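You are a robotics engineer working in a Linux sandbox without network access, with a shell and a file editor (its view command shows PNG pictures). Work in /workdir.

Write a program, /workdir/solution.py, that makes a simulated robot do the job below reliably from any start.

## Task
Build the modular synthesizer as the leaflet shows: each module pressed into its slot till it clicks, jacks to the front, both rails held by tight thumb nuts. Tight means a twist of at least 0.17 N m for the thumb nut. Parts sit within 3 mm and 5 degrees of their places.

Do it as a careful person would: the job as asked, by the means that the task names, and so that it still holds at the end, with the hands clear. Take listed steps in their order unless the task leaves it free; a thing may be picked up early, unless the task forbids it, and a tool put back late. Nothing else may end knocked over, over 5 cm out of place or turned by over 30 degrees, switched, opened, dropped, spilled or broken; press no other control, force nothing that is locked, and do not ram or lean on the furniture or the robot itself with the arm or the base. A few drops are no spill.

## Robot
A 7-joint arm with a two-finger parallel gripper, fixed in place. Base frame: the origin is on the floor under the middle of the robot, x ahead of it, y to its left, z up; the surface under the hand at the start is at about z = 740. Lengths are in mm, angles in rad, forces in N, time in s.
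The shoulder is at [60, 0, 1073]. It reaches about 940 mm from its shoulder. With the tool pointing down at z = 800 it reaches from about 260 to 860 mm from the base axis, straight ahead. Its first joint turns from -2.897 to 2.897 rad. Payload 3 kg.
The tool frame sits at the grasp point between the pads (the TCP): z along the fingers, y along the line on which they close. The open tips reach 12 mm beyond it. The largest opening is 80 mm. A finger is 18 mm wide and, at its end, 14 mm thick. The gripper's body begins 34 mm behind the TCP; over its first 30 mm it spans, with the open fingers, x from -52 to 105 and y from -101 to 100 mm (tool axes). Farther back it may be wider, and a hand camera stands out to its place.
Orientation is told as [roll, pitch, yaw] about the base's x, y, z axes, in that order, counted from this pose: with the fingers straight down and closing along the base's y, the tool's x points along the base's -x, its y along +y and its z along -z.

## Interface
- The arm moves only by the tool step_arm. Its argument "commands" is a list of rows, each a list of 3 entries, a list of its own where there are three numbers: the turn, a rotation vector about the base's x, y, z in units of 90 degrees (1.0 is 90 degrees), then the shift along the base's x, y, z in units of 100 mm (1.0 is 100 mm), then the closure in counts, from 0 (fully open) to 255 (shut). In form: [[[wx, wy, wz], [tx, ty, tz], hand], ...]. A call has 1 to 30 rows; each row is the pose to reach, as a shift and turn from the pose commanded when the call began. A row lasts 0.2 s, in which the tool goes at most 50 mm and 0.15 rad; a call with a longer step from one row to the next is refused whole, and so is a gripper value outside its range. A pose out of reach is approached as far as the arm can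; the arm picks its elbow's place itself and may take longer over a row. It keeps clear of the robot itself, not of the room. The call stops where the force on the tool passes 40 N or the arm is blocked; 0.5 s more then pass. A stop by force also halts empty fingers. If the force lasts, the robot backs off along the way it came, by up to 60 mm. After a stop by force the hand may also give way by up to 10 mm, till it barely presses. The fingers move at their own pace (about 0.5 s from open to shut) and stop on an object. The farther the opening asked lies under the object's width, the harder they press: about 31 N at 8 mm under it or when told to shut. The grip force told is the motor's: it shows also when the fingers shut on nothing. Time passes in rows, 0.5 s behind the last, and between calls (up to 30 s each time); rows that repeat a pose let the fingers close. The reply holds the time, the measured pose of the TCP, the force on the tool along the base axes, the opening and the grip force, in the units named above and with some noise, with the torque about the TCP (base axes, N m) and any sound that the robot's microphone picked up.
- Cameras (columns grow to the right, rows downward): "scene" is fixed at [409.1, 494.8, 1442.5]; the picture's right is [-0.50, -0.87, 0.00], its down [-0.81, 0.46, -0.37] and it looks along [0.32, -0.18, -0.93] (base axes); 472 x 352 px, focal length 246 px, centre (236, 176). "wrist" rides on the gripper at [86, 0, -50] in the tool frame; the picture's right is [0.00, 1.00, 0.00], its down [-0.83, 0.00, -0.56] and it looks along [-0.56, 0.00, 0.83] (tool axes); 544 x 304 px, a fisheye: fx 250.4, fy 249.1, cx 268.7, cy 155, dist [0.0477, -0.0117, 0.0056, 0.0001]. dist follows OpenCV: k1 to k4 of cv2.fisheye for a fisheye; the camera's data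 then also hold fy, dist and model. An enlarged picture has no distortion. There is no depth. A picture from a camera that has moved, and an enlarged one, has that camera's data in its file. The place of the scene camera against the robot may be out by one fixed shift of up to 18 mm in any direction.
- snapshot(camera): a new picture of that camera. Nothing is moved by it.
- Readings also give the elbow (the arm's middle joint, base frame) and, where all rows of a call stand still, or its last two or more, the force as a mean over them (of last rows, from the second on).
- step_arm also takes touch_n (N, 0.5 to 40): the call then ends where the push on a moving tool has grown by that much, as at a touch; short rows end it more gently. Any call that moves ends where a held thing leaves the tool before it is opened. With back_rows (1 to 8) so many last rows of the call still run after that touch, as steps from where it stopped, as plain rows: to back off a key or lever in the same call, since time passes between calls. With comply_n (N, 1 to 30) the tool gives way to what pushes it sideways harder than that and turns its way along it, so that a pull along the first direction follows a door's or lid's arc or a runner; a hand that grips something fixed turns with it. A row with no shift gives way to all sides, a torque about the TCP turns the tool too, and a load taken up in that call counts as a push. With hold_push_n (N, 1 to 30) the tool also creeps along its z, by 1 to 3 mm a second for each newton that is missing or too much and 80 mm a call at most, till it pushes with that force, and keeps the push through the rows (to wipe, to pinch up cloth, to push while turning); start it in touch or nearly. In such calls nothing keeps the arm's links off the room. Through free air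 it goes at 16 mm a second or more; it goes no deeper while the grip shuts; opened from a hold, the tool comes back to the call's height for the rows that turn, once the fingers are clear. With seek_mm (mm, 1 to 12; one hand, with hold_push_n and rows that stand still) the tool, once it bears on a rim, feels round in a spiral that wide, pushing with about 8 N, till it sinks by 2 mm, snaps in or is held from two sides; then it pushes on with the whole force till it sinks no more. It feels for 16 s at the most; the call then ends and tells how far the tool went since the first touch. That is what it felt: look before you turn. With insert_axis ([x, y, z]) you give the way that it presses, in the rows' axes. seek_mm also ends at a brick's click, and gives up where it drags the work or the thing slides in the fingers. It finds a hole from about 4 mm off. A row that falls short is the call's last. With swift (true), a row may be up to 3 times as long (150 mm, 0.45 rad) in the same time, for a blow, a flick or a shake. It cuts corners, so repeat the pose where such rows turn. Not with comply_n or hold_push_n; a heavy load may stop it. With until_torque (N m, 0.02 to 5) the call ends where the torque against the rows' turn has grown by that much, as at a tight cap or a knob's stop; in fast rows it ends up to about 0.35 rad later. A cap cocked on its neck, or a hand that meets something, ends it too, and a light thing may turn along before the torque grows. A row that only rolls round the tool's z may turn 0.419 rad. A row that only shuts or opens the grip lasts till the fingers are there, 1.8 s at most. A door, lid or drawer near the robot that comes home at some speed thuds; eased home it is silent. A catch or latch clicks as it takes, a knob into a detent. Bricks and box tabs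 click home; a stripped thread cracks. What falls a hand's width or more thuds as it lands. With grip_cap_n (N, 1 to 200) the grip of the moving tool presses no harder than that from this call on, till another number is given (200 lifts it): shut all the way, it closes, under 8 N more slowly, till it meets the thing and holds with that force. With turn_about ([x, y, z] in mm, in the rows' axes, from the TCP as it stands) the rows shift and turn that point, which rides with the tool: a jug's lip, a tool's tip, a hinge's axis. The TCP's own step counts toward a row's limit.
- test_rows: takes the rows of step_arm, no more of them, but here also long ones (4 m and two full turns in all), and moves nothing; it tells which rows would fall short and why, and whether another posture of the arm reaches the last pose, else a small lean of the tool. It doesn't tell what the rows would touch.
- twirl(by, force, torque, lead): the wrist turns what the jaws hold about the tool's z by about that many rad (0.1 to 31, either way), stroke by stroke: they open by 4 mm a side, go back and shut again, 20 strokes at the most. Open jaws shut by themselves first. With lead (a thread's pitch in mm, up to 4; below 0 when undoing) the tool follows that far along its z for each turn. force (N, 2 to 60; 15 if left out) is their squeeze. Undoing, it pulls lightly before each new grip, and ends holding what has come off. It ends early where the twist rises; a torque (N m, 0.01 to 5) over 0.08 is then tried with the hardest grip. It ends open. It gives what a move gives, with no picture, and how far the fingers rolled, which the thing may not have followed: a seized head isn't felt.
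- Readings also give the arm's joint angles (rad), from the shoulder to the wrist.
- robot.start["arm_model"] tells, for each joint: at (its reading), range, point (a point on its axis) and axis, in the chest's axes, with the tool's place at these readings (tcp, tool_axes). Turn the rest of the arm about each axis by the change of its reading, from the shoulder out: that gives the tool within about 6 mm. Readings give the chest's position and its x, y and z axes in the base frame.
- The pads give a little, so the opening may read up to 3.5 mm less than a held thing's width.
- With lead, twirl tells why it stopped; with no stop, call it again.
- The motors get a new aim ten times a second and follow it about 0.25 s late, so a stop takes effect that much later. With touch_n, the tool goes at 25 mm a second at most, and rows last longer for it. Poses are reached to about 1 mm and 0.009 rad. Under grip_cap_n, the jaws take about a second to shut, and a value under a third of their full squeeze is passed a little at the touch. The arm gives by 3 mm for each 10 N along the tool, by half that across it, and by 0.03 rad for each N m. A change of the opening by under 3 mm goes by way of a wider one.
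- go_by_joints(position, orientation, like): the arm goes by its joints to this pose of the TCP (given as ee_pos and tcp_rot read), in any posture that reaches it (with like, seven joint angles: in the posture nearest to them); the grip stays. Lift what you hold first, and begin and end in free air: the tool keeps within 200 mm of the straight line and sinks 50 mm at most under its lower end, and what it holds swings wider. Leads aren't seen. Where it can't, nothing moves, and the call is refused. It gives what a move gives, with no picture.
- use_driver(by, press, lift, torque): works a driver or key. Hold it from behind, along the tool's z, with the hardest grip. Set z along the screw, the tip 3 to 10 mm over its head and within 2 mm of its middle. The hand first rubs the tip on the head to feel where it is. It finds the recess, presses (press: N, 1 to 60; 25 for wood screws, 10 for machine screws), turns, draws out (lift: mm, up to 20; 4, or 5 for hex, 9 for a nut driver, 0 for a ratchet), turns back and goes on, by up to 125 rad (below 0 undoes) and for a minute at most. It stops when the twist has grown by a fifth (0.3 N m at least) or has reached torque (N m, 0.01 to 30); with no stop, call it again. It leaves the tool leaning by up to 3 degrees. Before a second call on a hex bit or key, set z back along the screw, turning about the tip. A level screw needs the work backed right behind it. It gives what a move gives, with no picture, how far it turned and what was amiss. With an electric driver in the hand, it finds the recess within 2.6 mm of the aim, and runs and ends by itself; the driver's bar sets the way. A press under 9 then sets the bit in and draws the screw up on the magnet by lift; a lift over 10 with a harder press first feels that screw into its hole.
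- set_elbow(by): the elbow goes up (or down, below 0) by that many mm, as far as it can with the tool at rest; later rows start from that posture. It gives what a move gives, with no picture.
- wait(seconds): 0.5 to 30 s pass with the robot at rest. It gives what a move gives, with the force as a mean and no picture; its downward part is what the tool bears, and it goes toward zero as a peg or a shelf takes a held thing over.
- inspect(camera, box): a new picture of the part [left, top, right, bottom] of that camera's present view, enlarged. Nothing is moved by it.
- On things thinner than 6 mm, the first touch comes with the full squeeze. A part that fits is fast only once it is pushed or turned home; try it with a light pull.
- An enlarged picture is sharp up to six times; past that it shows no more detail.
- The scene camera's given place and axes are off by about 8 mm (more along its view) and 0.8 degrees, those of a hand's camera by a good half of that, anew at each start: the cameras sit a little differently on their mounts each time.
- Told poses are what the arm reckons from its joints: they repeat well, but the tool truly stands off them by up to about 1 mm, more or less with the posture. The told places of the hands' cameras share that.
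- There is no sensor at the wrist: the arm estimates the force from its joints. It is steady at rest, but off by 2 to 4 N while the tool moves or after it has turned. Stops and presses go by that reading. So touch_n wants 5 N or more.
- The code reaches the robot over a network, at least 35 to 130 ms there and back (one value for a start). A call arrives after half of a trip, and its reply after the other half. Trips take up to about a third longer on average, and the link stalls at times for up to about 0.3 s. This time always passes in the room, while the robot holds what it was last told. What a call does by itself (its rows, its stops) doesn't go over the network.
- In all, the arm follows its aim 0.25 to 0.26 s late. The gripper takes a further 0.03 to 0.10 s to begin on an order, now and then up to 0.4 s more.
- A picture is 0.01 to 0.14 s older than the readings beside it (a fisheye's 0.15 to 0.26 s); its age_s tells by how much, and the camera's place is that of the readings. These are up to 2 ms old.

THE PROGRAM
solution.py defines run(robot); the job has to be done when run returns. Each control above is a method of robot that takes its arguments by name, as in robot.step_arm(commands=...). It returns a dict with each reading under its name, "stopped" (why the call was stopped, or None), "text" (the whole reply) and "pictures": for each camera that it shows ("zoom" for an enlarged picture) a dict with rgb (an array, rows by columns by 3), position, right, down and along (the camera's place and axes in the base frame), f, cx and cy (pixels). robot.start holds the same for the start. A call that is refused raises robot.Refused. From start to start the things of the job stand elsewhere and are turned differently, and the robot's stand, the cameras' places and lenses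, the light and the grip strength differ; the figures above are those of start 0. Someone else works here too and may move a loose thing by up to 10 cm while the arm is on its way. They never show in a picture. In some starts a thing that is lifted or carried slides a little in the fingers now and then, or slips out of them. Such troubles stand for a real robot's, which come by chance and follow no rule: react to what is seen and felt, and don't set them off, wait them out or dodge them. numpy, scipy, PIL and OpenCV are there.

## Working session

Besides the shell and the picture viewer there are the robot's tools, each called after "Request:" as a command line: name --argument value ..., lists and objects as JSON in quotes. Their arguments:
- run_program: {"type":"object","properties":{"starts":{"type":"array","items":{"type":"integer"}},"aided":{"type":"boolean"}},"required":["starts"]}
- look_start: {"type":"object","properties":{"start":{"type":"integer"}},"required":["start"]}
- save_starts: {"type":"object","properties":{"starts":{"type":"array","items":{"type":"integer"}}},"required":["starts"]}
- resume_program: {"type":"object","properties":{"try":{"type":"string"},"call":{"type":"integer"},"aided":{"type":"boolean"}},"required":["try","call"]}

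Start 0 reads:
time_s: 0.0
ee_pos: [314.4, 395.8, 1075.9]
tcp_rot: [0.0, 0.0, 0.0]
contact_force: [0.0, 0.0, 0.0]
ft_torque: [0.0, 0.0, 0.0]
finger_gap: 80.0
grasp_force: 0.0
joint angles: [1.121, -0.234, -0.115, 2.318, -0.03, 1.058, 1.023]
elbow: [71.0, 2.1, 1399.0]
chest position: [-0.1, 0.0, 1073.1]
chest axes: [[1.0, 0.0, 0.0], [0.0, 1.0, 0.0], [0.0, 0.0, 1.0]]
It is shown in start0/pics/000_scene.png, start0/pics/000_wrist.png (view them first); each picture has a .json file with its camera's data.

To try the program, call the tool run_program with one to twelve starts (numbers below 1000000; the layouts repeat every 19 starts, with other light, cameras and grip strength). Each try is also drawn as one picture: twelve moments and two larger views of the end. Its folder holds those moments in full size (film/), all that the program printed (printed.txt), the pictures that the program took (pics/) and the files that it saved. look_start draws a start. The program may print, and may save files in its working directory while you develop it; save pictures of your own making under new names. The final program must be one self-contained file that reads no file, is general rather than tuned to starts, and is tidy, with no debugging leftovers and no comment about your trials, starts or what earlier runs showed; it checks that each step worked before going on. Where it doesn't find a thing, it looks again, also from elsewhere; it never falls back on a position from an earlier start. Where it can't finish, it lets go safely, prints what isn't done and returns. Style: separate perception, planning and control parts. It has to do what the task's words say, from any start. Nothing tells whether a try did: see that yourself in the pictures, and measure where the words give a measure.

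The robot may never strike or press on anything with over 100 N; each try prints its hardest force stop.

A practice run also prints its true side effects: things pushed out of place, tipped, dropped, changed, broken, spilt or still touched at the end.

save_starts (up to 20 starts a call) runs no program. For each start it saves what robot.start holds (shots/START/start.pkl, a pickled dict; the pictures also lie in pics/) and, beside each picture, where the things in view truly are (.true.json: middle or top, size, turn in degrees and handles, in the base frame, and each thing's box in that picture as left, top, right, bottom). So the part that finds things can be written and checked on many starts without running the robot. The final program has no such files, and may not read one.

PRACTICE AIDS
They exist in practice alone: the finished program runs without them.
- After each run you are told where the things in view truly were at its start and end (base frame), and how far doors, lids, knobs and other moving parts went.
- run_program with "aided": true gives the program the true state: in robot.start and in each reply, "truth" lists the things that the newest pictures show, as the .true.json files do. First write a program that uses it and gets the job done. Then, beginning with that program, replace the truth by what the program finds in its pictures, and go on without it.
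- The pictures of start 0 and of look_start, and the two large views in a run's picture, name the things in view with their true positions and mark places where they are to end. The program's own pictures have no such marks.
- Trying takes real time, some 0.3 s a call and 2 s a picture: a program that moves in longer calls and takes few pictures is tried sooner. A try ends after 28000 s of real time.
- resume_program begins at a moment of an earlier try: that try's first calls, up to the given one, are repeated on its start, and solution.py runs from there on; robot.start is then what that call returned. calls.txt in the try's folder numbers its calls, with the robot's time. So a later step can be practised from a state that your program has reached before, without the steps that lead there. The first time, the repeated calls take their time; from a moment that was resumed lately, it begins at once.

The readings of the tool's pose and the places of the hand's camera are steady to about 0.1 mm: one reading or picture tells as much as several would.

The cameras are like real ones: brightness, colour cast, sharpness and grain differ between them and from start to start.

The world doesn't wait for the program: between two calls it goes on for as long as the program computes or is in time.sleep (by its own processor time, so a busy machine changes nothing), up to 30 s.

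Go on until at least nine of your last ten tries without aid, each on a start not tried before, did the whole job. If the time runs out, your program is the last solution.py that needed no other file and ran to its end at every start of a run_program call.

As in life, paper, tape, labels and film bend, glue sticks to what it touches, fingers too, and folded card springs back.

```bash
cd /workdir; ls -laR . | head -50; cat start0/pics/*.json; nproc; free -g
```

```text
.:
total 16
drwxr-xr-x  4 agent agent 4096 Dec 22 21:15 .
drwxr-xr-x 22 root  root  4096 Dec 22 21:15 ..
drwxr-xr-x  2 agent agent 4096 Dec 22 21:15 pics
drwxr-xr-x  3 agent agent 4096 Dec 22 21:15 start0

./pics:
total 8
drwxr-xr-x 2 agent agent 4096 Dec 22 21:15 .
drwxr-xr-x 4 agent agent 4096 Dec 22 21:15 ..

./start0:
total 12
drwxr-xr-x 3 agent agent 4096 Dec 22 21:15 .
drwxr-xr-x 4 agent agent 4096 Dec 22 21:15 ..
drwxr-xr-x 2 agent agent 4096 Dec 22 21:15 pics

./start0/pics:
total 504
drwxr-xr-x 2 agent agent   4096 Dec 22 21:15 .
drwxr-xr-x 3 agent agent   4096 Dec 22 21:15 ..
-rw-r--r-- 1 agent agent    194 Jan  1  1970 000_scene.json
-rw-r--r-- 1 agent agent 256564 Jan  1  1970 000_scene.png
-rw-r--r-- 1 agent agent    269 Jan  1  1970 000_wrist.json
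-rw-r--r-- 1 agent agent 240071 Jan  1  1970 000_wrist.png
{"position": [409.1, 494.8, 1442.5], "right": [-0.4984, -0.867, 0.0], "down": [-0.8063, 0.4635, -0.3675], "along": [0.3186, -0.1831, -0.93], "f": 245.5, "cx": 236.0, "cy": 176.0, "age_s": 0.103}{"position": [228.6, 394.7, 1125.1], "right": [-0.0031, 1.0, 0.0023], "down": [0.8275, 0.0013, 0.5614], "along": [0.5614, 0.0037, -0.8275], "f": 250.4, "cx": 268.7, "cy": 155.0, "fy": 249.1, "dist": [0.0477, -0.0117, 0.0056, 0.0001], "model": "fisheye", "age_s": 0.193}2
               total        used        free      shared  buff/cache   available
Mem:               3           0           3           0           0           3
Swap:              0           0           0
```

View /workdir/start0/pics/000_scene.png

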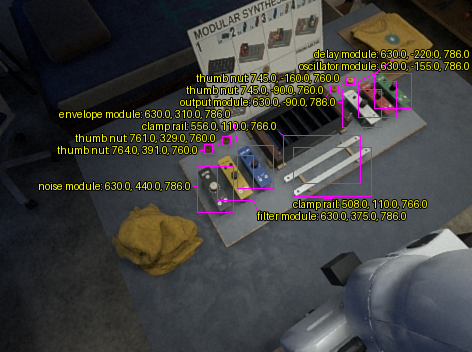

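View /workdir/start0/pics/000_wrist.png

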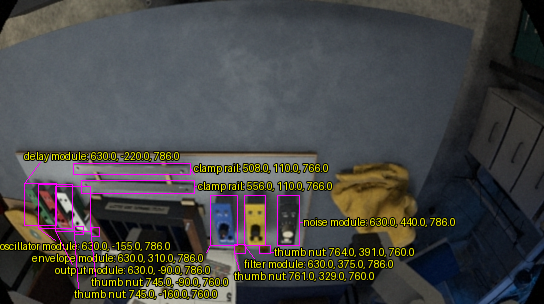

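Request:
save_starts --starts '[0,1,2,3,4,5,6,7,8,9,10,11,12,13,14,15,16,17,18]'

```text
shots/0: start.pkl, pics/000_scene.true.json, pics/000_wrist.true.json
shots/1: start.pkl, pics/000_scene.true.json, pics/000_wrist.true.json
shots/2: start.pkl, pics/000_scene.true.json, pics/000_wrist.true.json
shots/3: start.pkl, pics/000_scene.true.json, pics/000_wrist.true.json
shots/4: start.pkl, pics/000_scene.true.json, pics/000_wrist.true.json
shots/5: start.pkl, pics/000_scene.true.json, pics/000_wrist.true.json
shots/6: start.pkl, pics/000_scene.true.json, pics/000_wrist.true.json
shots/7: start.pkl, pics/000_scene.true.json, pics/000_wrist.true.json
shots/8: start.pkl, pics/000_scene.true.json, pics/000_wrist.true.json
shots/9: start.pkl, pics/000_scene.true.json, pics/000_wrist.true.json
shots/10: start.pkl, pics/000_scene.true.json, pics/000_wrist.true.json
shots/11: start.pkl, pics/000_scene.true.json, pics/000_wrist.true.json
shots/12: start.pkl, pics/000_scene.true.json, pics/000_wrist.true.json
shots/13: start.pkl, pics/000_scene.true.json, pics/000_wrist.true.json
shots/14: start.pkl, pics/000_scene.true.json, pics/000_wrist.true.json
shots/15: start.pkl, pics/000_scene.true.json, pics/000_wrist.true.json
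shots/16: start.pkl, pics/000_scene.true.json, pics/000_wrist.true.json
shots/17: start.pkl, pics/000_scene.true.json, pics/000_wrist.true.json
shots/18: start.pkl, pics/000_scene.true.json, pics/000_wrist.true.json
```

Request:
look_start --start 1

```text
time_s: 0.0
ee_pos: [348.1, 202.9, 1114.7]
tcp_rot: [0.0, 0.0, 0.002]
contact_force: [0.0, 0.0, 0.0]
ft_torque: [0.0, 0.0, 0.0]
finger_gap: 80.1
grasp_force: 0.1
joint angles: [0.864, -0.663, -0.213, 2.562, -0.138, 1.234, 0.74]
elbow: [-11.9, -111.0, 1372.1]
chest position: [0.1, -0.0, 1073.0]
chest axes: [[1.0, 0.0, 0.0], [0.0, 1.0, 0.0], [0.0, 0.0, 1.0]]
pictures: runs/002_start1/pics/000_scene.png, runs/002_start1/pics/000_wrist.png
```

```bash
cd /workdir; ls -R shots/0; cat shots/0/pics/000_scene.true.json; echo; python3 -c "
import pickle
d=pickle.load(open('shots/0/start.pkl','rb'))
for k,v in d.items():
    if k!='pictures': print(k,v)
for k,v in d['pictures'].items():
    print(k,{a:(b if a!='rgb' else b.shape) for a,b in v.items()})
"; python3 -c "import cv2,scipy,numpy,sys;print(cv2.__version__,scipy.__version__,numpy.__version__,sys.version)"; pip list 2>/dev/null
```

```text
shots/0:
pics
start.pkl

shots/0/pics:
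000_scene.json
000_scene.png
000_scene.true.json
000_wrist.json
000_wrist.png
000_wrist.true.json
{"time_s": 0.0, "things": [{"name": "clamp rail", "centre": [556.0, 110.0, 766.0], "size": [280.0, 16.0, 8.0], "yaw": -90.0, "tilt": 0, "foot_top_z": [762.0, 770.0], "box": [283, 135, 360, 183]}, {"name": "clamp rail", "centre": [508.0, 110.0, 766.0], "size": [280.0, 16.0, 8.0], "yaw": -90.0, "tilt": 0, "foot_top_z": [762.0, 770.0], "box": [293, 147, 371, 196]}, {"name": "oscillator module", "centre": [630.0, -155.0, 786.0], "size": [38.0, 133.0, 64.0], "yaw": -90.0, "tilt": 0, "foot_top_z": [754.0, 818.0], "box": [358, 81, 396, 117]}, {"name": "noise module", "centre": [630.0, 440.0, 786.0], "size": [38.0, 133.0, 64.0], "yaw": -90.0, "tilt": 0, "foot_top_z": [754.0, 818.0], "box": [197, 166, 233, 212]}, {"name": "filter module", "centre": [630.0, 375.0, 786.0], "size": [38.0, 133.0, 64.0], "yaw": -90.0, "tilt": 0, "foot_top_z": [754.0, 818.0], "box": [217, 155, 253, 200]}, {"name": "envelope module", "centre": [630.0, 310.0, 786.0], "size": [38.0, 133.0, 64.0], "yaw": -90.0, "tilt": 0, "foot_top_z": [754.0, 818.0], "box": [237, 145, 273, 188]}, {"name": "delay module", "centre": [630.0, -220.0, 786.0], "size": [38.0, 133.0, 64.0], "yaw": -90.0, "tilt": 0, "foot_top_z": [754.0, 818.0], "box": [374, 73, 411, 108]}, {"name": "output module", "centre": [630.0, -90.0, 786.0], "size": [38.0, 133.0, 64.0], "yaw": -90.0, "tilt": 0, "foot_top_z": [754.0, 818.0], "box": [342, 89, 381, 127]}, {"name": "thumb nut", "centre": [764.0, 391.0, 760.0], "size": [25.0, 25.0, 13.0], "yaw": 8.0, "tilt": 0, "foot_top_z": [754.0, 767.0], "box": [204, 144, 212, 153]}, {"name": "thumb nut", "centre": [761.0, 329.0, 760.0], "size": [25.0, 25.0, 13.0], "yaw": 139.0, "tilt": 0, "foot_top_z": [754.0, 767.0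], "box": [222, 136, 230, 145]}, {"name": "thumb nut", "centre": [745.0, -90.0, 760.0], "size": [25.0, 25.0, 13.0], "yaw": -90.0, "tilt": 0, "foot_top_z": [754.0, 767.0], "box": [330, 85, 338, 93]}, {"name": "thumb nut", "centre": [745.0, -160.0, 760.0], "size": [25.0, 25.0, 13.0], "yaw": -90.0, "tilt": 0, "foot_top_z": [754.0, 767.0], "box": [346, 77, 354, 84]}]}
stopped None
text time_s: 0.0
ee_pos: [314.4, 395.8, 1075.9]
tcp_rot: [0.0, 0.0, 0.0]
contact_force: [0.0, 0.0, 0.0]
ft_torque: [0.0, 0.0, 0.0]
finger_gap: 80.0
grasp_force: 0.0
joint angles: [1.121, -0.234, -0.115, 2.318, -0.03, 1.058, 1.023]
elbow: [71.0, 2.1, 1399.0]
chest position: [-0.1, 0.0, 1073.1]
chest axes: [[1.0, 0.0, 0.0], [0.0, 1.0, 0.0], [0.0, 0.0, 1.0]]
time_s 0.0
ee_pos [314.4, 395.8, 1075.9]
tcp_rot [0.0, 0.0, 0.0]
contact_force [0.0, 0.0, 0.0]
ft_torque [0.0, 0.0, 0.0]
finger_gap 80.0
grasp_force 0.0
joint angles [1.121, -0.234, -0.115, 2.318, -0.03, 1.058, 1.023]
elbow [71.0, 2.1, 1399.0]
chest position [-0.1, 0.0, 1073.1]
chest axes [[1.0, 0.0, 0.0], [0.0, 1.0, 0.0], [0.0, 0.0, 1.0]]
arm_model {'at': [1.12033, -0.2344, -0.11484, 2.31692, -0.02985, 1.05732, 1.02259], 'range': [[-2.86234, 2.86234], [-1.72788, 1.72788], [-2.86234, 2.86234], [0.10472, 3.03687], [-2.86234, 2.86234], [-0.57596, 3.12414], [-3.64774, 2.07694]], 'point': [[60.0, 0.0, 0.0], [60.0, 0.0, 0.0], [28.0, -66.1, 307.4], [71.3, 1.6, 326.4], [268.6, 320.5, 209.8], [268.6, 320.5, 209.8], [314.4, 395.7, 102.8]], 'axis': [[0.0, 0.0, 1.0], [-0.9002, 0.4355, 0.0], [-0.1012, -0.2091, 0.9726], [-0.8457, 0.5329, 0.0266], [0.4534, 0.744, -0.4908], [-0.8537, 0.5207, 0.0007], [-0.0003, 0.0008, -1.0]], 'slides': [False, False, False, False, False, False, False], 'tcp': [314.3, 395.8, 2.8], 'tool_axes': [[-1.0, -0.0006, 0.0003], [-0.0006,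 1.0, 0.0008], [-0.0003, 0.0008, -1.0]]}
scene {'position': array([ 409.1,  494.8, 1442.5]), 'right': array([-0.4984, -0.867 ,  0.    ]), 'down': array([-0.8063,  0.4635, -0.3675]), 'along': array([ 0.3186, -0.1831, -0.93  ]), 'f': 245.5, 'cx': 236.0, 'cy': 176.0, 'age_s': 0.103, 'rgb': (352, 472, 3)}
wrist {'position': array([ 228.6,  394.7, 1125.1]), 'right': array([-0.0031,  1.    ,  0.0023]), 'down': array([0.8275, 0.0013, 0.5614]), 'along': array([ 0.5614,  0.0037, -0.8275]), 'f': 250.4, 'cx': 268.7, 'cy': 155.0, 'fy': 249.1, 'dist': array([ 0.0477, -0.0117,  0.0056,  0.0001]), 'model': 'fisheye', 'age_s': 0.193, 'rgb': (304, 544, 3)}
4.12.0 1.16.1 2.3.5 3.13.15 (main, Aug  5 2026, 12:25:43) [GCC 15.3.0]
```

View /workdir/runs/002_start1/pics/000_scene.png

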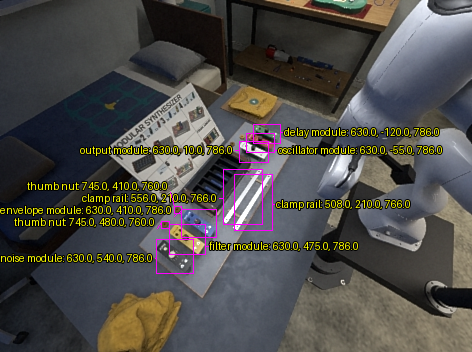

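```bash
cd /workdir; cat > /tmp/s.py <<'E'
import pickle,json,numpy as np,cv2
ims=[];w=[]
for s in range(19):
    d=pickle.load(open(f'shots/{s}/start.pkl','rb'))
    T={}
    for c in('scene','wrist'):
        for t in json.load(open(f'shots/{s}/pics/000_{c}.true.json'))['things']:
            T[(t['name'],tuple(t['centre']))]=t
    p=d['pictures']['scene']
    print(s,d['ee_pos'],d['tcp_rot'],d['chest position'],p['position'],p['along'],p['f'],p['rgb'].shape)
    print('   ',' | '.join(f"{k[0].split()[0][:4]} {k[1][0]:.0f},{k[1][1]:.0f},{k[1][2]:.0f} {t['yaw']:.0f}" for k,t in T.items()))
    print('   ',set((k[0].split()[-1],tuple(t['size'])) for k,t in T.items()))
    ims.append(p['rgb']);w.append(d['pictures']['wrist']['rgb'])
ims.append(ims[0]*0);w.append(w[0]*0)
cv2.imwrite('/tmp/all.png',np.vstack([np.hstack(ims[i*4:i*4+4]) for i in range(5)])[...,::-1])
cv2.imwrite('/tmp/allw.png',np.vstack([np.hstack(w[i*4:i*4+4]) for i in range(5)])[...,::-1])
E
python3 /tmp/s.py
```

```text
0 [314.4, 395.8, 1075.9] [0.0, 0.0, 0.0] [-0.1, 0.0, 1073.1] [ 409.1  494.8 1442.5] [ 0.3186 -0.1831 -0.93  ] 245.5 (352, 472, 3)
    clam 556,110,766 -90 | clam 508,110,766 -90 | osci 630,-155,786 -90 | nois 630,440,786 -90 | filt 630,375,786 -90 | enve 630,310,786 -90 | dela 630,-220,786 -90 | outp 630,-90,786 -90 | thum 764,391,760 8 | thum 761,329,760 139 | thum 745,-90,760 -90 | thum 745,-160,760 -90
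    {('rail', (280.0, 16.0, 8.0)), ('module', (38.0, 133.0, 64.0)), ('nut', (25.0, 25.0, 13.0))}
1 [348.1, 202.9, 1114.7] [0.0, 0.0, 0.002] [0.1, -0.0, 1073.0] [ 407.7  487.9 1444.3] [ 0.271  -0.4228 -0.8648] 179.8 (352, 472, 3)
    clam 556,210,766 -90 | clam 508,210,766 -90 | osci 630,-55,786 -90 | nois 630,540,786 -90 | filt 630,475,786 -90 | enve 630,410,786 -90 | dela 630,-120,786 -90 | outp 630,10,786 -90 | thum 745,480,760 -90 | thum 745,410,760 -90 | thum 745,10,760 -90 | thum 729,-56,760 -19
    {('rail', (280.0, 16.0, 8.0)), ('module', (38.0, 133.0, 64.0)), ('nut', (25.0, 25.0, 13.0))}
2 [501.7, 191.2, 1105.0] [0.0, -0.002, 0.0] [-0.2, -0.0, 1072.9] [ 405.2 -477.9 1451.7] [ 0.1842  0.7737 -0.6061] 240.5 (352, 472, 3)
    clam 606,160,766 -90 | clam 558,160,766 -90 | osci 680,-105,786 -90 | nois 680,490,786 -90 | filt 680,425,786 -90 | enve 686,342,786 -98 | dela 680,-170,786 -90 | outp 680,-40,786 -90 | thum 778,428,760 71 | thum 795,360,760 -90 | thum 795,-40,760 -90 | thum 795,-110,760 -90 | grey 680,160,753 -90 | modu 732,160,790 -90
    {('module', (38.0, 133.0, 64.0)), ('rail', (280.0, 16.0, 8.0)), ('board', (760.0, 300.0, 26.0)), ('case', (280.0, 156.0, 73.0)), ('nut', (25.0, 25.0, 13.0))}
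3 [414.6, 252.5, 1112.3] [0.0, 0.0, 0.0] [-0.1, -0.0, 1072.9] [ 393.9  637.9 1443.8] [-0.2163 -0.4236 -0.8797] 212.3 (352, 472, 3)
    clam 506,260,766 -90 | clam 458,260,766 -90 | osci 580,-5,786 -90 | nois 580,590,786 -90 | filt 580,525,786 -90 | enve 580,460,786 -90 | dela 580,-70,786 -90 | outp 580,60,786 -90 | thum 690,538,760 158 | thum 695,460,760 -90 | thum 695,60,760 -90 | thum 685,7,760 126 | modu 632,260,790 -90 | grey 580,260,753 -90
    {('module', (38.0, 133.0, 64.0)), ('rail', (280.0, 16.0, 8.0)), ('board', (760.0, 300.0, 26.0)), ('case', (280.0, 156.0, 73.0)), ('nut', (25.0, 25.0, 13.0))}
4 [425.5, 156.5, 1040.9] [0.0, 0.0, 0.0] [0.1, -0.0, 1073.1] [ 408.7  489.7 1443.8] [ 0.3055 -0.3591 -0.8819] 192.9 (352, 472, 3)
    clam 556,160,766 -90 | clam 508,160,766 -90 | osci 630,-105,786 -90 | nois 630,490,786 -90 | filt 612,436,786 -87 | enve 630,360,786 -90 | dela 630,-170,786 -90 | outp 630,-40,786 -90 | thum 745,430,760 -90 | thum 745,360,760 -90 | thum 745,-40,760 -90 | thum 745,-110,760 -90 | grey 630,160,753 -90 | modu 682,160,790 -90
    {('module', (38.0, 133.0, 64.0)), ('rail', (280.0, 16.0, 8.0)), ('board', (760.0, 300.0, 26.0)), ('case', (280.0, 156.0, 73.0)), ('nut', (25.0, 25.0, 13.0))}
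5 [321.6, -234.6, 1062.6] [0.0, 0.0, 0.0] [0.0, -0.1, 1072.8] [ 398.7 -634.6 1445. ] [-0.0466  0.5399 -0.8405] 224.7 (352, 472, 3)
    clam 556,-90,766 -90 | clam 508,-90,766 -90 | osci 630,-355,786 -90 | nois 630,240,786 -90 | filt 630,175,786 -90 | enve 630,110,786 -90 | dela 630,-420,786 -90 | outp 630,-290,786 -90 | thum 745,180,760 -90 | thum 745,110,760 -90 | thum 748,-300,760 -90 | thum 745,-360,760 -90
    {('rail', (280.0, 16.0, 8.0)), ('module', (38.0, 133.0, 64.0)), ('nut', (25.0, 25.0, 13.0))}
6 [379.1, 303.0, 1043.0] [0.0, 0.0, 0.0] [0.0, -0.0, 1073.0] [ 412.1  636.7 1446.7] [ 0.4226 -0.4649 -0.778 ] 234.6 (352, 472, 3)
    clam 506,210,766 -90 | clam 458,210,766 -90 | osci 580,-55,786 -90 | nois 580,540,786 -90 | filt 580,475,786 -90 | enve 580,410,786 -90 | dela 580,-120,786 -90 | outp 580,10,786 -90 | thum 695,480,760 -90 | thum 695,410,760 -90 | thum 695,10,760 -90 | thum 688,-79,760 138 | grey 580,210,753 -90 | modu 632,210,790 -90
    {('module', (38.0, 133.0, 64.0)), ('rail', (280.0, 16.0, 8.0)), ('board', (760.0, 300.0, 26.0)), ('case', (280.0, 156.0, 73.0)), ('nut', (25.0, 25.0, 13.0))}
7 [423.2, 166.2, 1104.5] [0.0, 0.0, 0.0] [-0.1, 0.1, 1072.9] [ 410.7  491.7 1443.9] [ 0.3783 -0.291  -0.8787] 190.1 (352, 472, 3)
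    clam 556,160,766 -90 | clam 508,160,766 -90 | osci 630,-105,786 -90 | nois 630,490,786 -90 | filt 630,425,786 -90 | enve 630,360,786 -90 | dela 630,-170,786 -90 | outp 630,-40,786 -90 | thum 729,437,760 144 | thum 745,360,760 -90 | thum 749,-60,760 -9 | thum 745,-110,760 -90 | grey 630,160,753 -90 | modu 682,160,790 -90
    {('module', (38.0, 133.0, 64.0)), ('rail', (280.0, 16.0, 8.0)), ('board', (760.0, 300.0, 26.0)), ('case', (280.0, 156.0, 73.0)), ('nut', (25.0, 25.0, 13.0))}
8 [442.0, 183.9, 1057.2] [-0.001, -0.002, -0.002] [0.0, -0.0, 1073.1] [ 233.3 -487.2 1447.2] [ 0.466   0.4465 -0.7639] 237.0 (352, 472, 3)
    clam 606,-40,766 -90 | clam 558,-40,766 -90 | osci 700,-301,786 -95 | nois 680,290,786 -90 | filt 680,225,786 -90 | enve 680,160,786 -90 | dela 680,-370,786 -90 | outp 680,-240,786 -90 | thum 811,215,760 3 | thum 809,160,760 114 | thum 795,-240,760 -90 | thum 795,-310,760 -90
    {('rail', (280.0, 16.0, 8.0)), ('module', (38.0, 133.0, 64.0)), ('nut', (25.0, 25.0, 13.0))}
9 [363.0, 426.2, 1012.7] [0.0, 0.0, 0.0] [-0.3, -0.0, 1072.9] [ 413.5  492.2 1445.1] [ 0.4733 -0.2766 -0.8363] 178.4 (352, 472, 3)Traceback (most recent call last):
  File "/tmp/s.py", line 11, in <module>
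    print('   ',' | '.join(f"{k[0].split()[0][:4]} {k[1][0]:.0f},{k[1][1]:.0f},{k[1][2]:.0f} {t['yaw']:.0f}" for k,t in T.items()))
                ~~~~~~~~~~^^^^^^^^^^^^^^^^^^^^^^^^^^^^^^^^^^^^^^^^^^^^^^^^^^^^^^^^^^^^^^^^^^^^^^^^^^^^^^^^^^^^^^^^^^^^^^^^^^^^^^^^
  File "/tmp/s.py", line 11, in <genexpr>
    print('   ',' | '.join(f"{k[0].split()[0][:4]} {k[1][0]:.0f},{k[1][1]:.0f},{k[1][2]:.0f} {t['yaw']:.0f}" for k,t in T.items()))
                                                                                              ~^^^^^^^
KeyError: 'yaw'
```

View /tmp/all.png

```text
The path /tmp/all.png does not exist. Please provide a valid path.
```

View /tmp/allw.png

```text
The path /tmp/allw.png does not exist. Please provide a valid path.
```

```bash
cd /workdir; sed -i "s/t\['yaw'\]/t.get('yaw',999)/" /tmp/s.py; python3 /tmp/s.py | tail -n +28; cat shots/2/pics/000_scene.true.json | tr '{' '\n' | tail -4;  cat shots/9/pics/000_scene.true.json | tr '{' '\n'
```

```text
9 [363.0, 426.2, 1012.7] [0.0, 0.0, 0.0] [-0.3, -0.0, 1072.9] [ 413.5  492.2 1445.1] [ 0.4733 -0.2766 -0.8363] 178.4 (352, 472, 3)
    clam 556,160,766 -90 | clam 508,160,766 -90 | osci 630,-105,786 -90 | nois 630,490,786 -90 | filt 630,425,786 -90 | enve 630,360,786 -90 | dela 630,-170,786 -90 | outp 630,-40,786 -90 | thum 745,430,760 -90 | thum 745,360,760 -90 | thum 758,-55,760 32 | thum 751,-123,760 53 | yell 600,694,775 999
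"name": "thumb nut", "centre": [795.0, -40.0, 760.0], "size": [25.0, 25.0, 13.0], "yaw": -90.0, "tilt": 0, "foot_top_z": [754.0, 767.0], "box": [317, 238, 325, 245]}, 
"name": "thumb nut", "centre": [795.0, -110.0, 760.0], "size": [25.0, 25.0, 13.0], "yaw": -90.0, "tilt": 0, "foot_top_z": [754.0, 767.0], "box": [327, 255, 336, 263]}, 
"name": "grey kit board", "centre": [680.0, 160.0, 753.0], "size": [760.0, 300.0, 26.0], "yaw": -90.0, "tilt": 0, "foot_top_z": [740.0, 766.0], "box": [219, 154, 361, 316]}, 
"name": "module case", "centre": [732.0, 160.0, 790.0], "size": [280.0, 156.0, 73.0], "yaw": -90.0, "tilt": 0, "foot_top_z": [754.0, 827.0], "box": [255, 171, 319, 236]}]}
"time_s": 0.0, "things": [
"name": "clamp rail", "centre": [556.0, 160.0, 766.0], "size": [280.0, 16.0, 8.0], "yaw": -90.0, "tilt": 0, "foot_top_z": [762.0, 770.0], "box": [255, 189, 311, 225]}, 
"name": "clamp rail", "centre": [508.0, 160.0, 766.0], "size": [280.0, 16.0, 8.0], "yaw": -90.0, "tilt": 0, "foot_top_z": [762.0, 770.0], "box": [262, 198, 319, 236]}, 
"name": "oscillator module", "centre": [630.0, -105.0, 786.0], "size": [38.0, 133.0, 64.0], "yaw": -90.0, "tilt": 0, "foot_top_z": [754.0, 818.0], "box": [308, 152, 334, 177]}, 
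"name": "noise module", "centre": [630.0, 490.0, 786.0], "size": [38.0, 133.0, 64.0], "yaw": -90.0, "tilt": 0, "foot_top_z": [754.0, 818.0], "box": [191, 211, 215, 248]}, 
"name": "filter module", "centre": [630.0, 425.0, 786.0], "size": [38.0, 133.0, 64.0], "yaw": -90.0, "tilt": 0, "foot_top_z": [754.0, 818.0], "box": [207, 204, 232, 238]}, 
"name": "envelope module", "centre": [630.0, 360.0, 786.0], "size": [38.0, 133.0, 64.0], "yaw": -90.0, "tilt": 0, "foot_top_z": [754.0, 818.0], "box": [221, 196, 247, 229]}, 
"name": "delay module", "centre": [630.0, -170.0, 786.0], "size": [38.0, 133.0, 64.0], "yaw": -90.0, "tilt": 0, "foot_top_z": [754.0, 818.0], "box": [318, 147, 344, 171]}, 
"name": "output module", "centre": [630.0, -40.0, 786.0], "size": [38.0, 133.0, 64.0], "yaw": -90.0, "tilt": 0, "foot_top_z": [754.0, 818.0], "box": [298, 158, 324, 183]}, 
"name": "thumb nut", "centre": [745.0, 430.0, 760.0], "size": [25.0, 25.0, 13.0], "yaw": -90.0, "tilt": 0, "foot_top_z": [754.0, 767.0], "box": [202, 197, 208, 203]}, 
"name": "thumb nut", "centre": [745.0, 360.0, 760.0], "size": [25.0, 25.0, 13.0], "yaw": -90.0, "tilt": 0, "foot_top_z": [754.0, 767.0], "box": [217, 190, 223, 196]}, 
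"name": "thumb nut", "centre": [758.0, -55.0, 760.0], "size": [25.0, 25.0, 13.0], "yaw": 32.0, "tilt": 0, "foot_top_z": [754.0, 767.0]}, 
"name": "thumb nut", "centre": [751.0, -123.0, 760.0], "size": [25.0, 25.0, 13.0], "yaw": 53.0, "tilt": 0, "foot_top_z": [754.0, 767.0]}, 
"name": "yellow t-shirt", "centre": [600.0, 694.0, 775.0], "corners": [[663.0, 796.0, 747.0], [515.0, 732.0, 750.0], [532.0, 586.0, 744.0], [700.0, 666.0, 746.0]], "top_z": 868.0, "own_corners": [[595.0, 613.0, 742.0], [577.0, 689.0, 741.0], [698.0, 710.0, 741.0], [527.0, 633.0, 743.0]], "lies_open": 0.17, "neck": [652.0, 786.0, 742.0], "box": [119, 240, 192, 303]}]}Traceback (most recent call last):
  File "/tmp/s.py", line 12, in <module>
    print('   ',set((k[0].split()[-1],tuple(t['size'])) for k,t in T.items()))
                ~~~^^^^^^^^^^^^^^^^^^^^^^^^^^^^^^^^^^^^^^^^^^^^^^^^^^^^^^^^^^
  File "/tmp/s.py", line 12, in <genexpr>
    print('   ',set((k[0].split()[-1],tuple(t['size'])) for k,t in T.items()))
                                            ~^^^^^^^^
KeyError: 'size'
```

View /tmp/all.png

```text
The path /tmp/all.png does not exist. Please provide a valid path.
```

View /tmp/allw.png

```text
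The path /tmp/allw.png does not exist. Please provide a valid path.
```

```bash
cd /workdir; sed -i "s/t\['size'\]/t.get('size',[])/" /tmp/s.py; python3 /tmp/s.py | tail -n +28
```

```text
9 [363.0, 426.2, 1012.7] [0.0, 0.0, 0.0] [-0.3, -0.0, 1072.9] [ 413.5  492.2 1445.1] [ 0.4733 -0.2766 -0.8363] 178.4 (352, 472, 3)
    clam 556,160,766 -90 | clam 508,160,766 -90 | osci 630,-105,786 -90 | nois 630,490,786 -90 | filt 630,425,786 -90 | enve 630,360,786 -90 | dela 630,-170,786 -90 | outp 630,-40,786 -90 | thum 745,430,760 -90 | thum 745,360,760 -90 | thum 758,-55,760 32 | thum 751,-123,760 53 | yell 600,694,775 999
    {('module', (38.0, 133.0, 64.0)), ('t-shirt', ()), ('rail', (280.0, 16.0, 8.0)), ('nut', (25.0, 25.0, 13.0))}
10 [451.8, 241.7, 1053.2] [0.0, 0.0, 0.0] [-0.0, -0.0, 1073.0] [ 396.8 -482.5 1446.7] [-0.1105  0.6151 -0.7807] 195.0 (352, 472, 3)
    clam 556,160,766 -90 | clam 508,160,766 -90 | osci 630,-105,786 -90 | nois 630,490,786 -90 | filt 630,425,786 -90 | enve 630,360,786 -90 | dela 630,-170,786 -90 | outp 630,-40,786 -90 | thum 745,430,760 -90 | thum 745,360,760 -90 | thum 745,-40,760 -90 | thum 762,-96,760 60 | grey 630,160,753 -90 | modu 682,160,790 -90
    {('module', (38.0, 133.0, 64.0)), ('case', (280.0, 156.0, 73.0)), ('nut', (25.0, 25.0, 13.0)), ('board', (760.0, 300.0, 26.0)), ('rail', (280.0, 16.0, 8.0))}
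11 [208.7, 483.5, 1114.8] [0.0, 0.0, 0.0] [-0.0, 0.1, 1073.1] [ 405.6 -476.2 1454.3] [ 0.1989  0.8362 -0.5111] 208.0 (352, 472, 3)
    clam 556,210,766 -90 | clam 508,210,766 -90 | osci 630,-55,786 -90 | nois 630,540,786 -90 | filt 630,475,786 -90 | enve 630,410,786 -90 | dela 630,-120,786 -90 | outp 630,10,786 -90 | thum 739,28,760 129 | thum 745,-60,760 -90
    {('module', (38.0, 133.0, 64.0)), ('rail', (280.0, 16.0, 8.0)), ('nut', (25.0, 25.0, 13.0))}
12 [506.7, 60.9, 1008.4] [0.0, 0.0, 0.0] [0.2, -0.1, 1073.1] [ 235.9  635.  1290.7] [ 0.5609 -0.5256 -0.6396] 239.6 (352, 472, 3)
    clam 506,210,766 -90 | clam 458,210,766 -90 | osci 580,-55,786 -90 | nois 580,540,786 -90 | filt 580,475,786 -90 | enve 580,410,786 -90 | dela 580,-120,786 -90 | outp 572,18,786 -103 | thum 695,480,760 -90 | thum 703,426,760 177 | thum 711,2,760 -102 | thum 695,-60,760 -90 | modu 632,210,790 -90 | grey 580,210,753 -90
    {('module', (38.0, 133.0, 64.0)), ('case', (280.0, 156.0, 73.0)), ('nut', (25.0, 25.0, 13.0)), ('board', (760.0, 300.0, 26.0)), ('rail', (280.0, 16.0, 8.0))}
13 [383.4, 100.3, 1076.5] [0.0, 0.0, 0.0] [0.0, -0.1, 1073.0] [ 412.7  489.4 1445.7] [ 0.4432 -0.3714 -0.8159] 232.0 (352, 472, 3)
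    clam 506,160,766 -90 | clam 458,160,766 -90 | osci 580,-105,786 -90 | nois 580,490,786 -90 | filt 580,425,786 -90 | enve 580,360,786 -90 | dela 580,-170,786 -90 | outp 580,-40,786 -90 | thum 704,438,760 37 | thum 706,356,760 4 | thum 695,-40,760 -90 | thum 695,-110,760 -90 | grey 580,160,753 -90 | modu 632,160,790 -90
    {('module', (38.0, 133.0, 64.0)), ('case', (280.0, 156.0, 73.0)), ('nut', (25.0, 25.0, 13.0)), ('board', (760.0, 300.0, 26.0)), ('rail', (280.0, 16.0, 8.0))}
14 [467.5, 174.5, 1073.7] [-0.002, -0.001, 0.002] [0.0, -0.1, 1073.1] [ 409.5  489.1 1284.5] [ 0.3342 -0.3832 -0.8611] 169.5 (352, 472, 3)
    clam 506,260,766 -90 | clam 458,260,766 -90 | osci 580,-5,786 -90 | nois 580,590,786 -90 | filt 580,525,786 -90 | enve 580,460,786 -90 | dela 580,-70,786 -90 | outp 580,60,786 -90 | thum 707,524,760 155 | thum 695,460,760 -90 | thum 695,60,760 -90 | thum 695,-10,760 -90 | modu 632,260,790 -90 | grey 580,260,753 -90
    {('module', (38.0, 133.0, 64.0)), ('case', (280.0, 156.0, 73.0)), ('nut', (25.0, 25.0, 13.0)), ('board', (760.0, 300.0, 26.0)), ('rail', (280.0, 16.0, 8.0))}
15 [351.2, 436.1, 1030.8] [0.0, 0.0, 0.0] [0.1, -0.1, 1073.2] [ 411.5  492.2 1444.1] [ 0.4048 -0.2716 -0.8731] 182.6 (352, 472, 3)
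    clam 556,110,766 -90 | clam 508,110,766 -90 | osci 630,-155,786 -90 | nois 630,440,786 -90 | filt 630,375,786 -90 | enve 630,310,786 -90 | dela 630,-220,786 -90 | outp 630,-90,786 -90 | thum 760,364,760 -29 | thum 765,297,760 -55 | thum 745,-160,760 -90 | yell 600,644,775 999
    {('module', (38.0, 133.0, 64.0)), ('t-shirt', ()), ('rail', (280.0, 16.0, 8.0)), ('nut', (25.0, 25.0, 13.0))}
16 [400.5, 273.9, 1016.4] [0.0, 0.0, 0.0] [0.1, 0.0, 1073.0] [ 409.  -634.  1447.2] [ 0.3164  0.5608 -0.7651] 197.8 (352, 472, 3)
    clam 606,110,766 -90 | clam 558,110,766 -90 | osci 680,-155,786 -90 | nois 680,440,786 -90 | filt 680,375,786 -90 | enve 680,310,786 -90 | dela 680,-220,786 -90 | outp 680,-90,786 -90 | thum 811,366,760 -90 | thum 795,-90,760 -90 | thum 795,-160,760 -90 | grey 680,110,753 -90 | modu 732,110,790 -90
    {('module', (38.0, 133.0, 64.0)), ('case', (280.0, 156.0, 73.0)), ('nut', (25.0, 25.0, 13.0)), ('board', (760.0, 300.0, 26.0)), ('rail', (280.0, 16.0, 8.0))}
17 [440.6, 202.9, 1084.1] [-0.002, 0.0, 0.0] [-0.1, -0.0, 1073.2] [ 234.4 -483.3 1451. ] [ 0.5084  0.589  -0.6282] 215.5 (352, 472, 3)
    clam 506,210,766 -90 | clam 458,210,766 -90 | osci 580,-55,786 -90 | nois 580,540,786 -90 | filt 580,475,786 -90 | enve 580,410,786 -90 | dela 580,-120,786 -90 | outp 580,10,786 -90 | thum 695,480,760 -90 | thum 695,410,760 -90 | thum 701,27,760 -125 | thum 712,-51,760 76 | modu 632,210,790 -90 | grey 580,210,753 -90
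    {('module', (38.0, 133.0, 64.0)), ('case', (280.0, 156.0, 73.0)), ('nut', (25.0, 25.0, 13.0)), ('board', (760.0, 300.0, 26.0)), ('rail', (280.0, 16.0, 8.0))}
18 [361.8, -217.3, 1037.7] [0.0, 0.0, 0.0] [0.2, -0.0, 1073.0] [ 406.2  484.9 1445.6] [ 0.2172 -0.5306 -0.8193] 175.9 (352, 472, 3)
    clam 556,110,766 -90 | clam 508,110,766 -90 | osci 630,-155,786 -90 | nois 630,440,786 -90 | filt 630,375,786 -90 | enve 630,310,786 -90 | dela 614,-232,786 68 | outp 630,-90,786 -90 | thum 745,380,760 -90 | thum 745,310,760 -90 | thum 745,-90,760 -90 | thum 745,-160,760 -90
    {('module', (38.0, 133.0, 64.0)), ('rail', (280.0, 16.0, 8.0)), ('nut', (25.0, 25.0, 13.0))}
```

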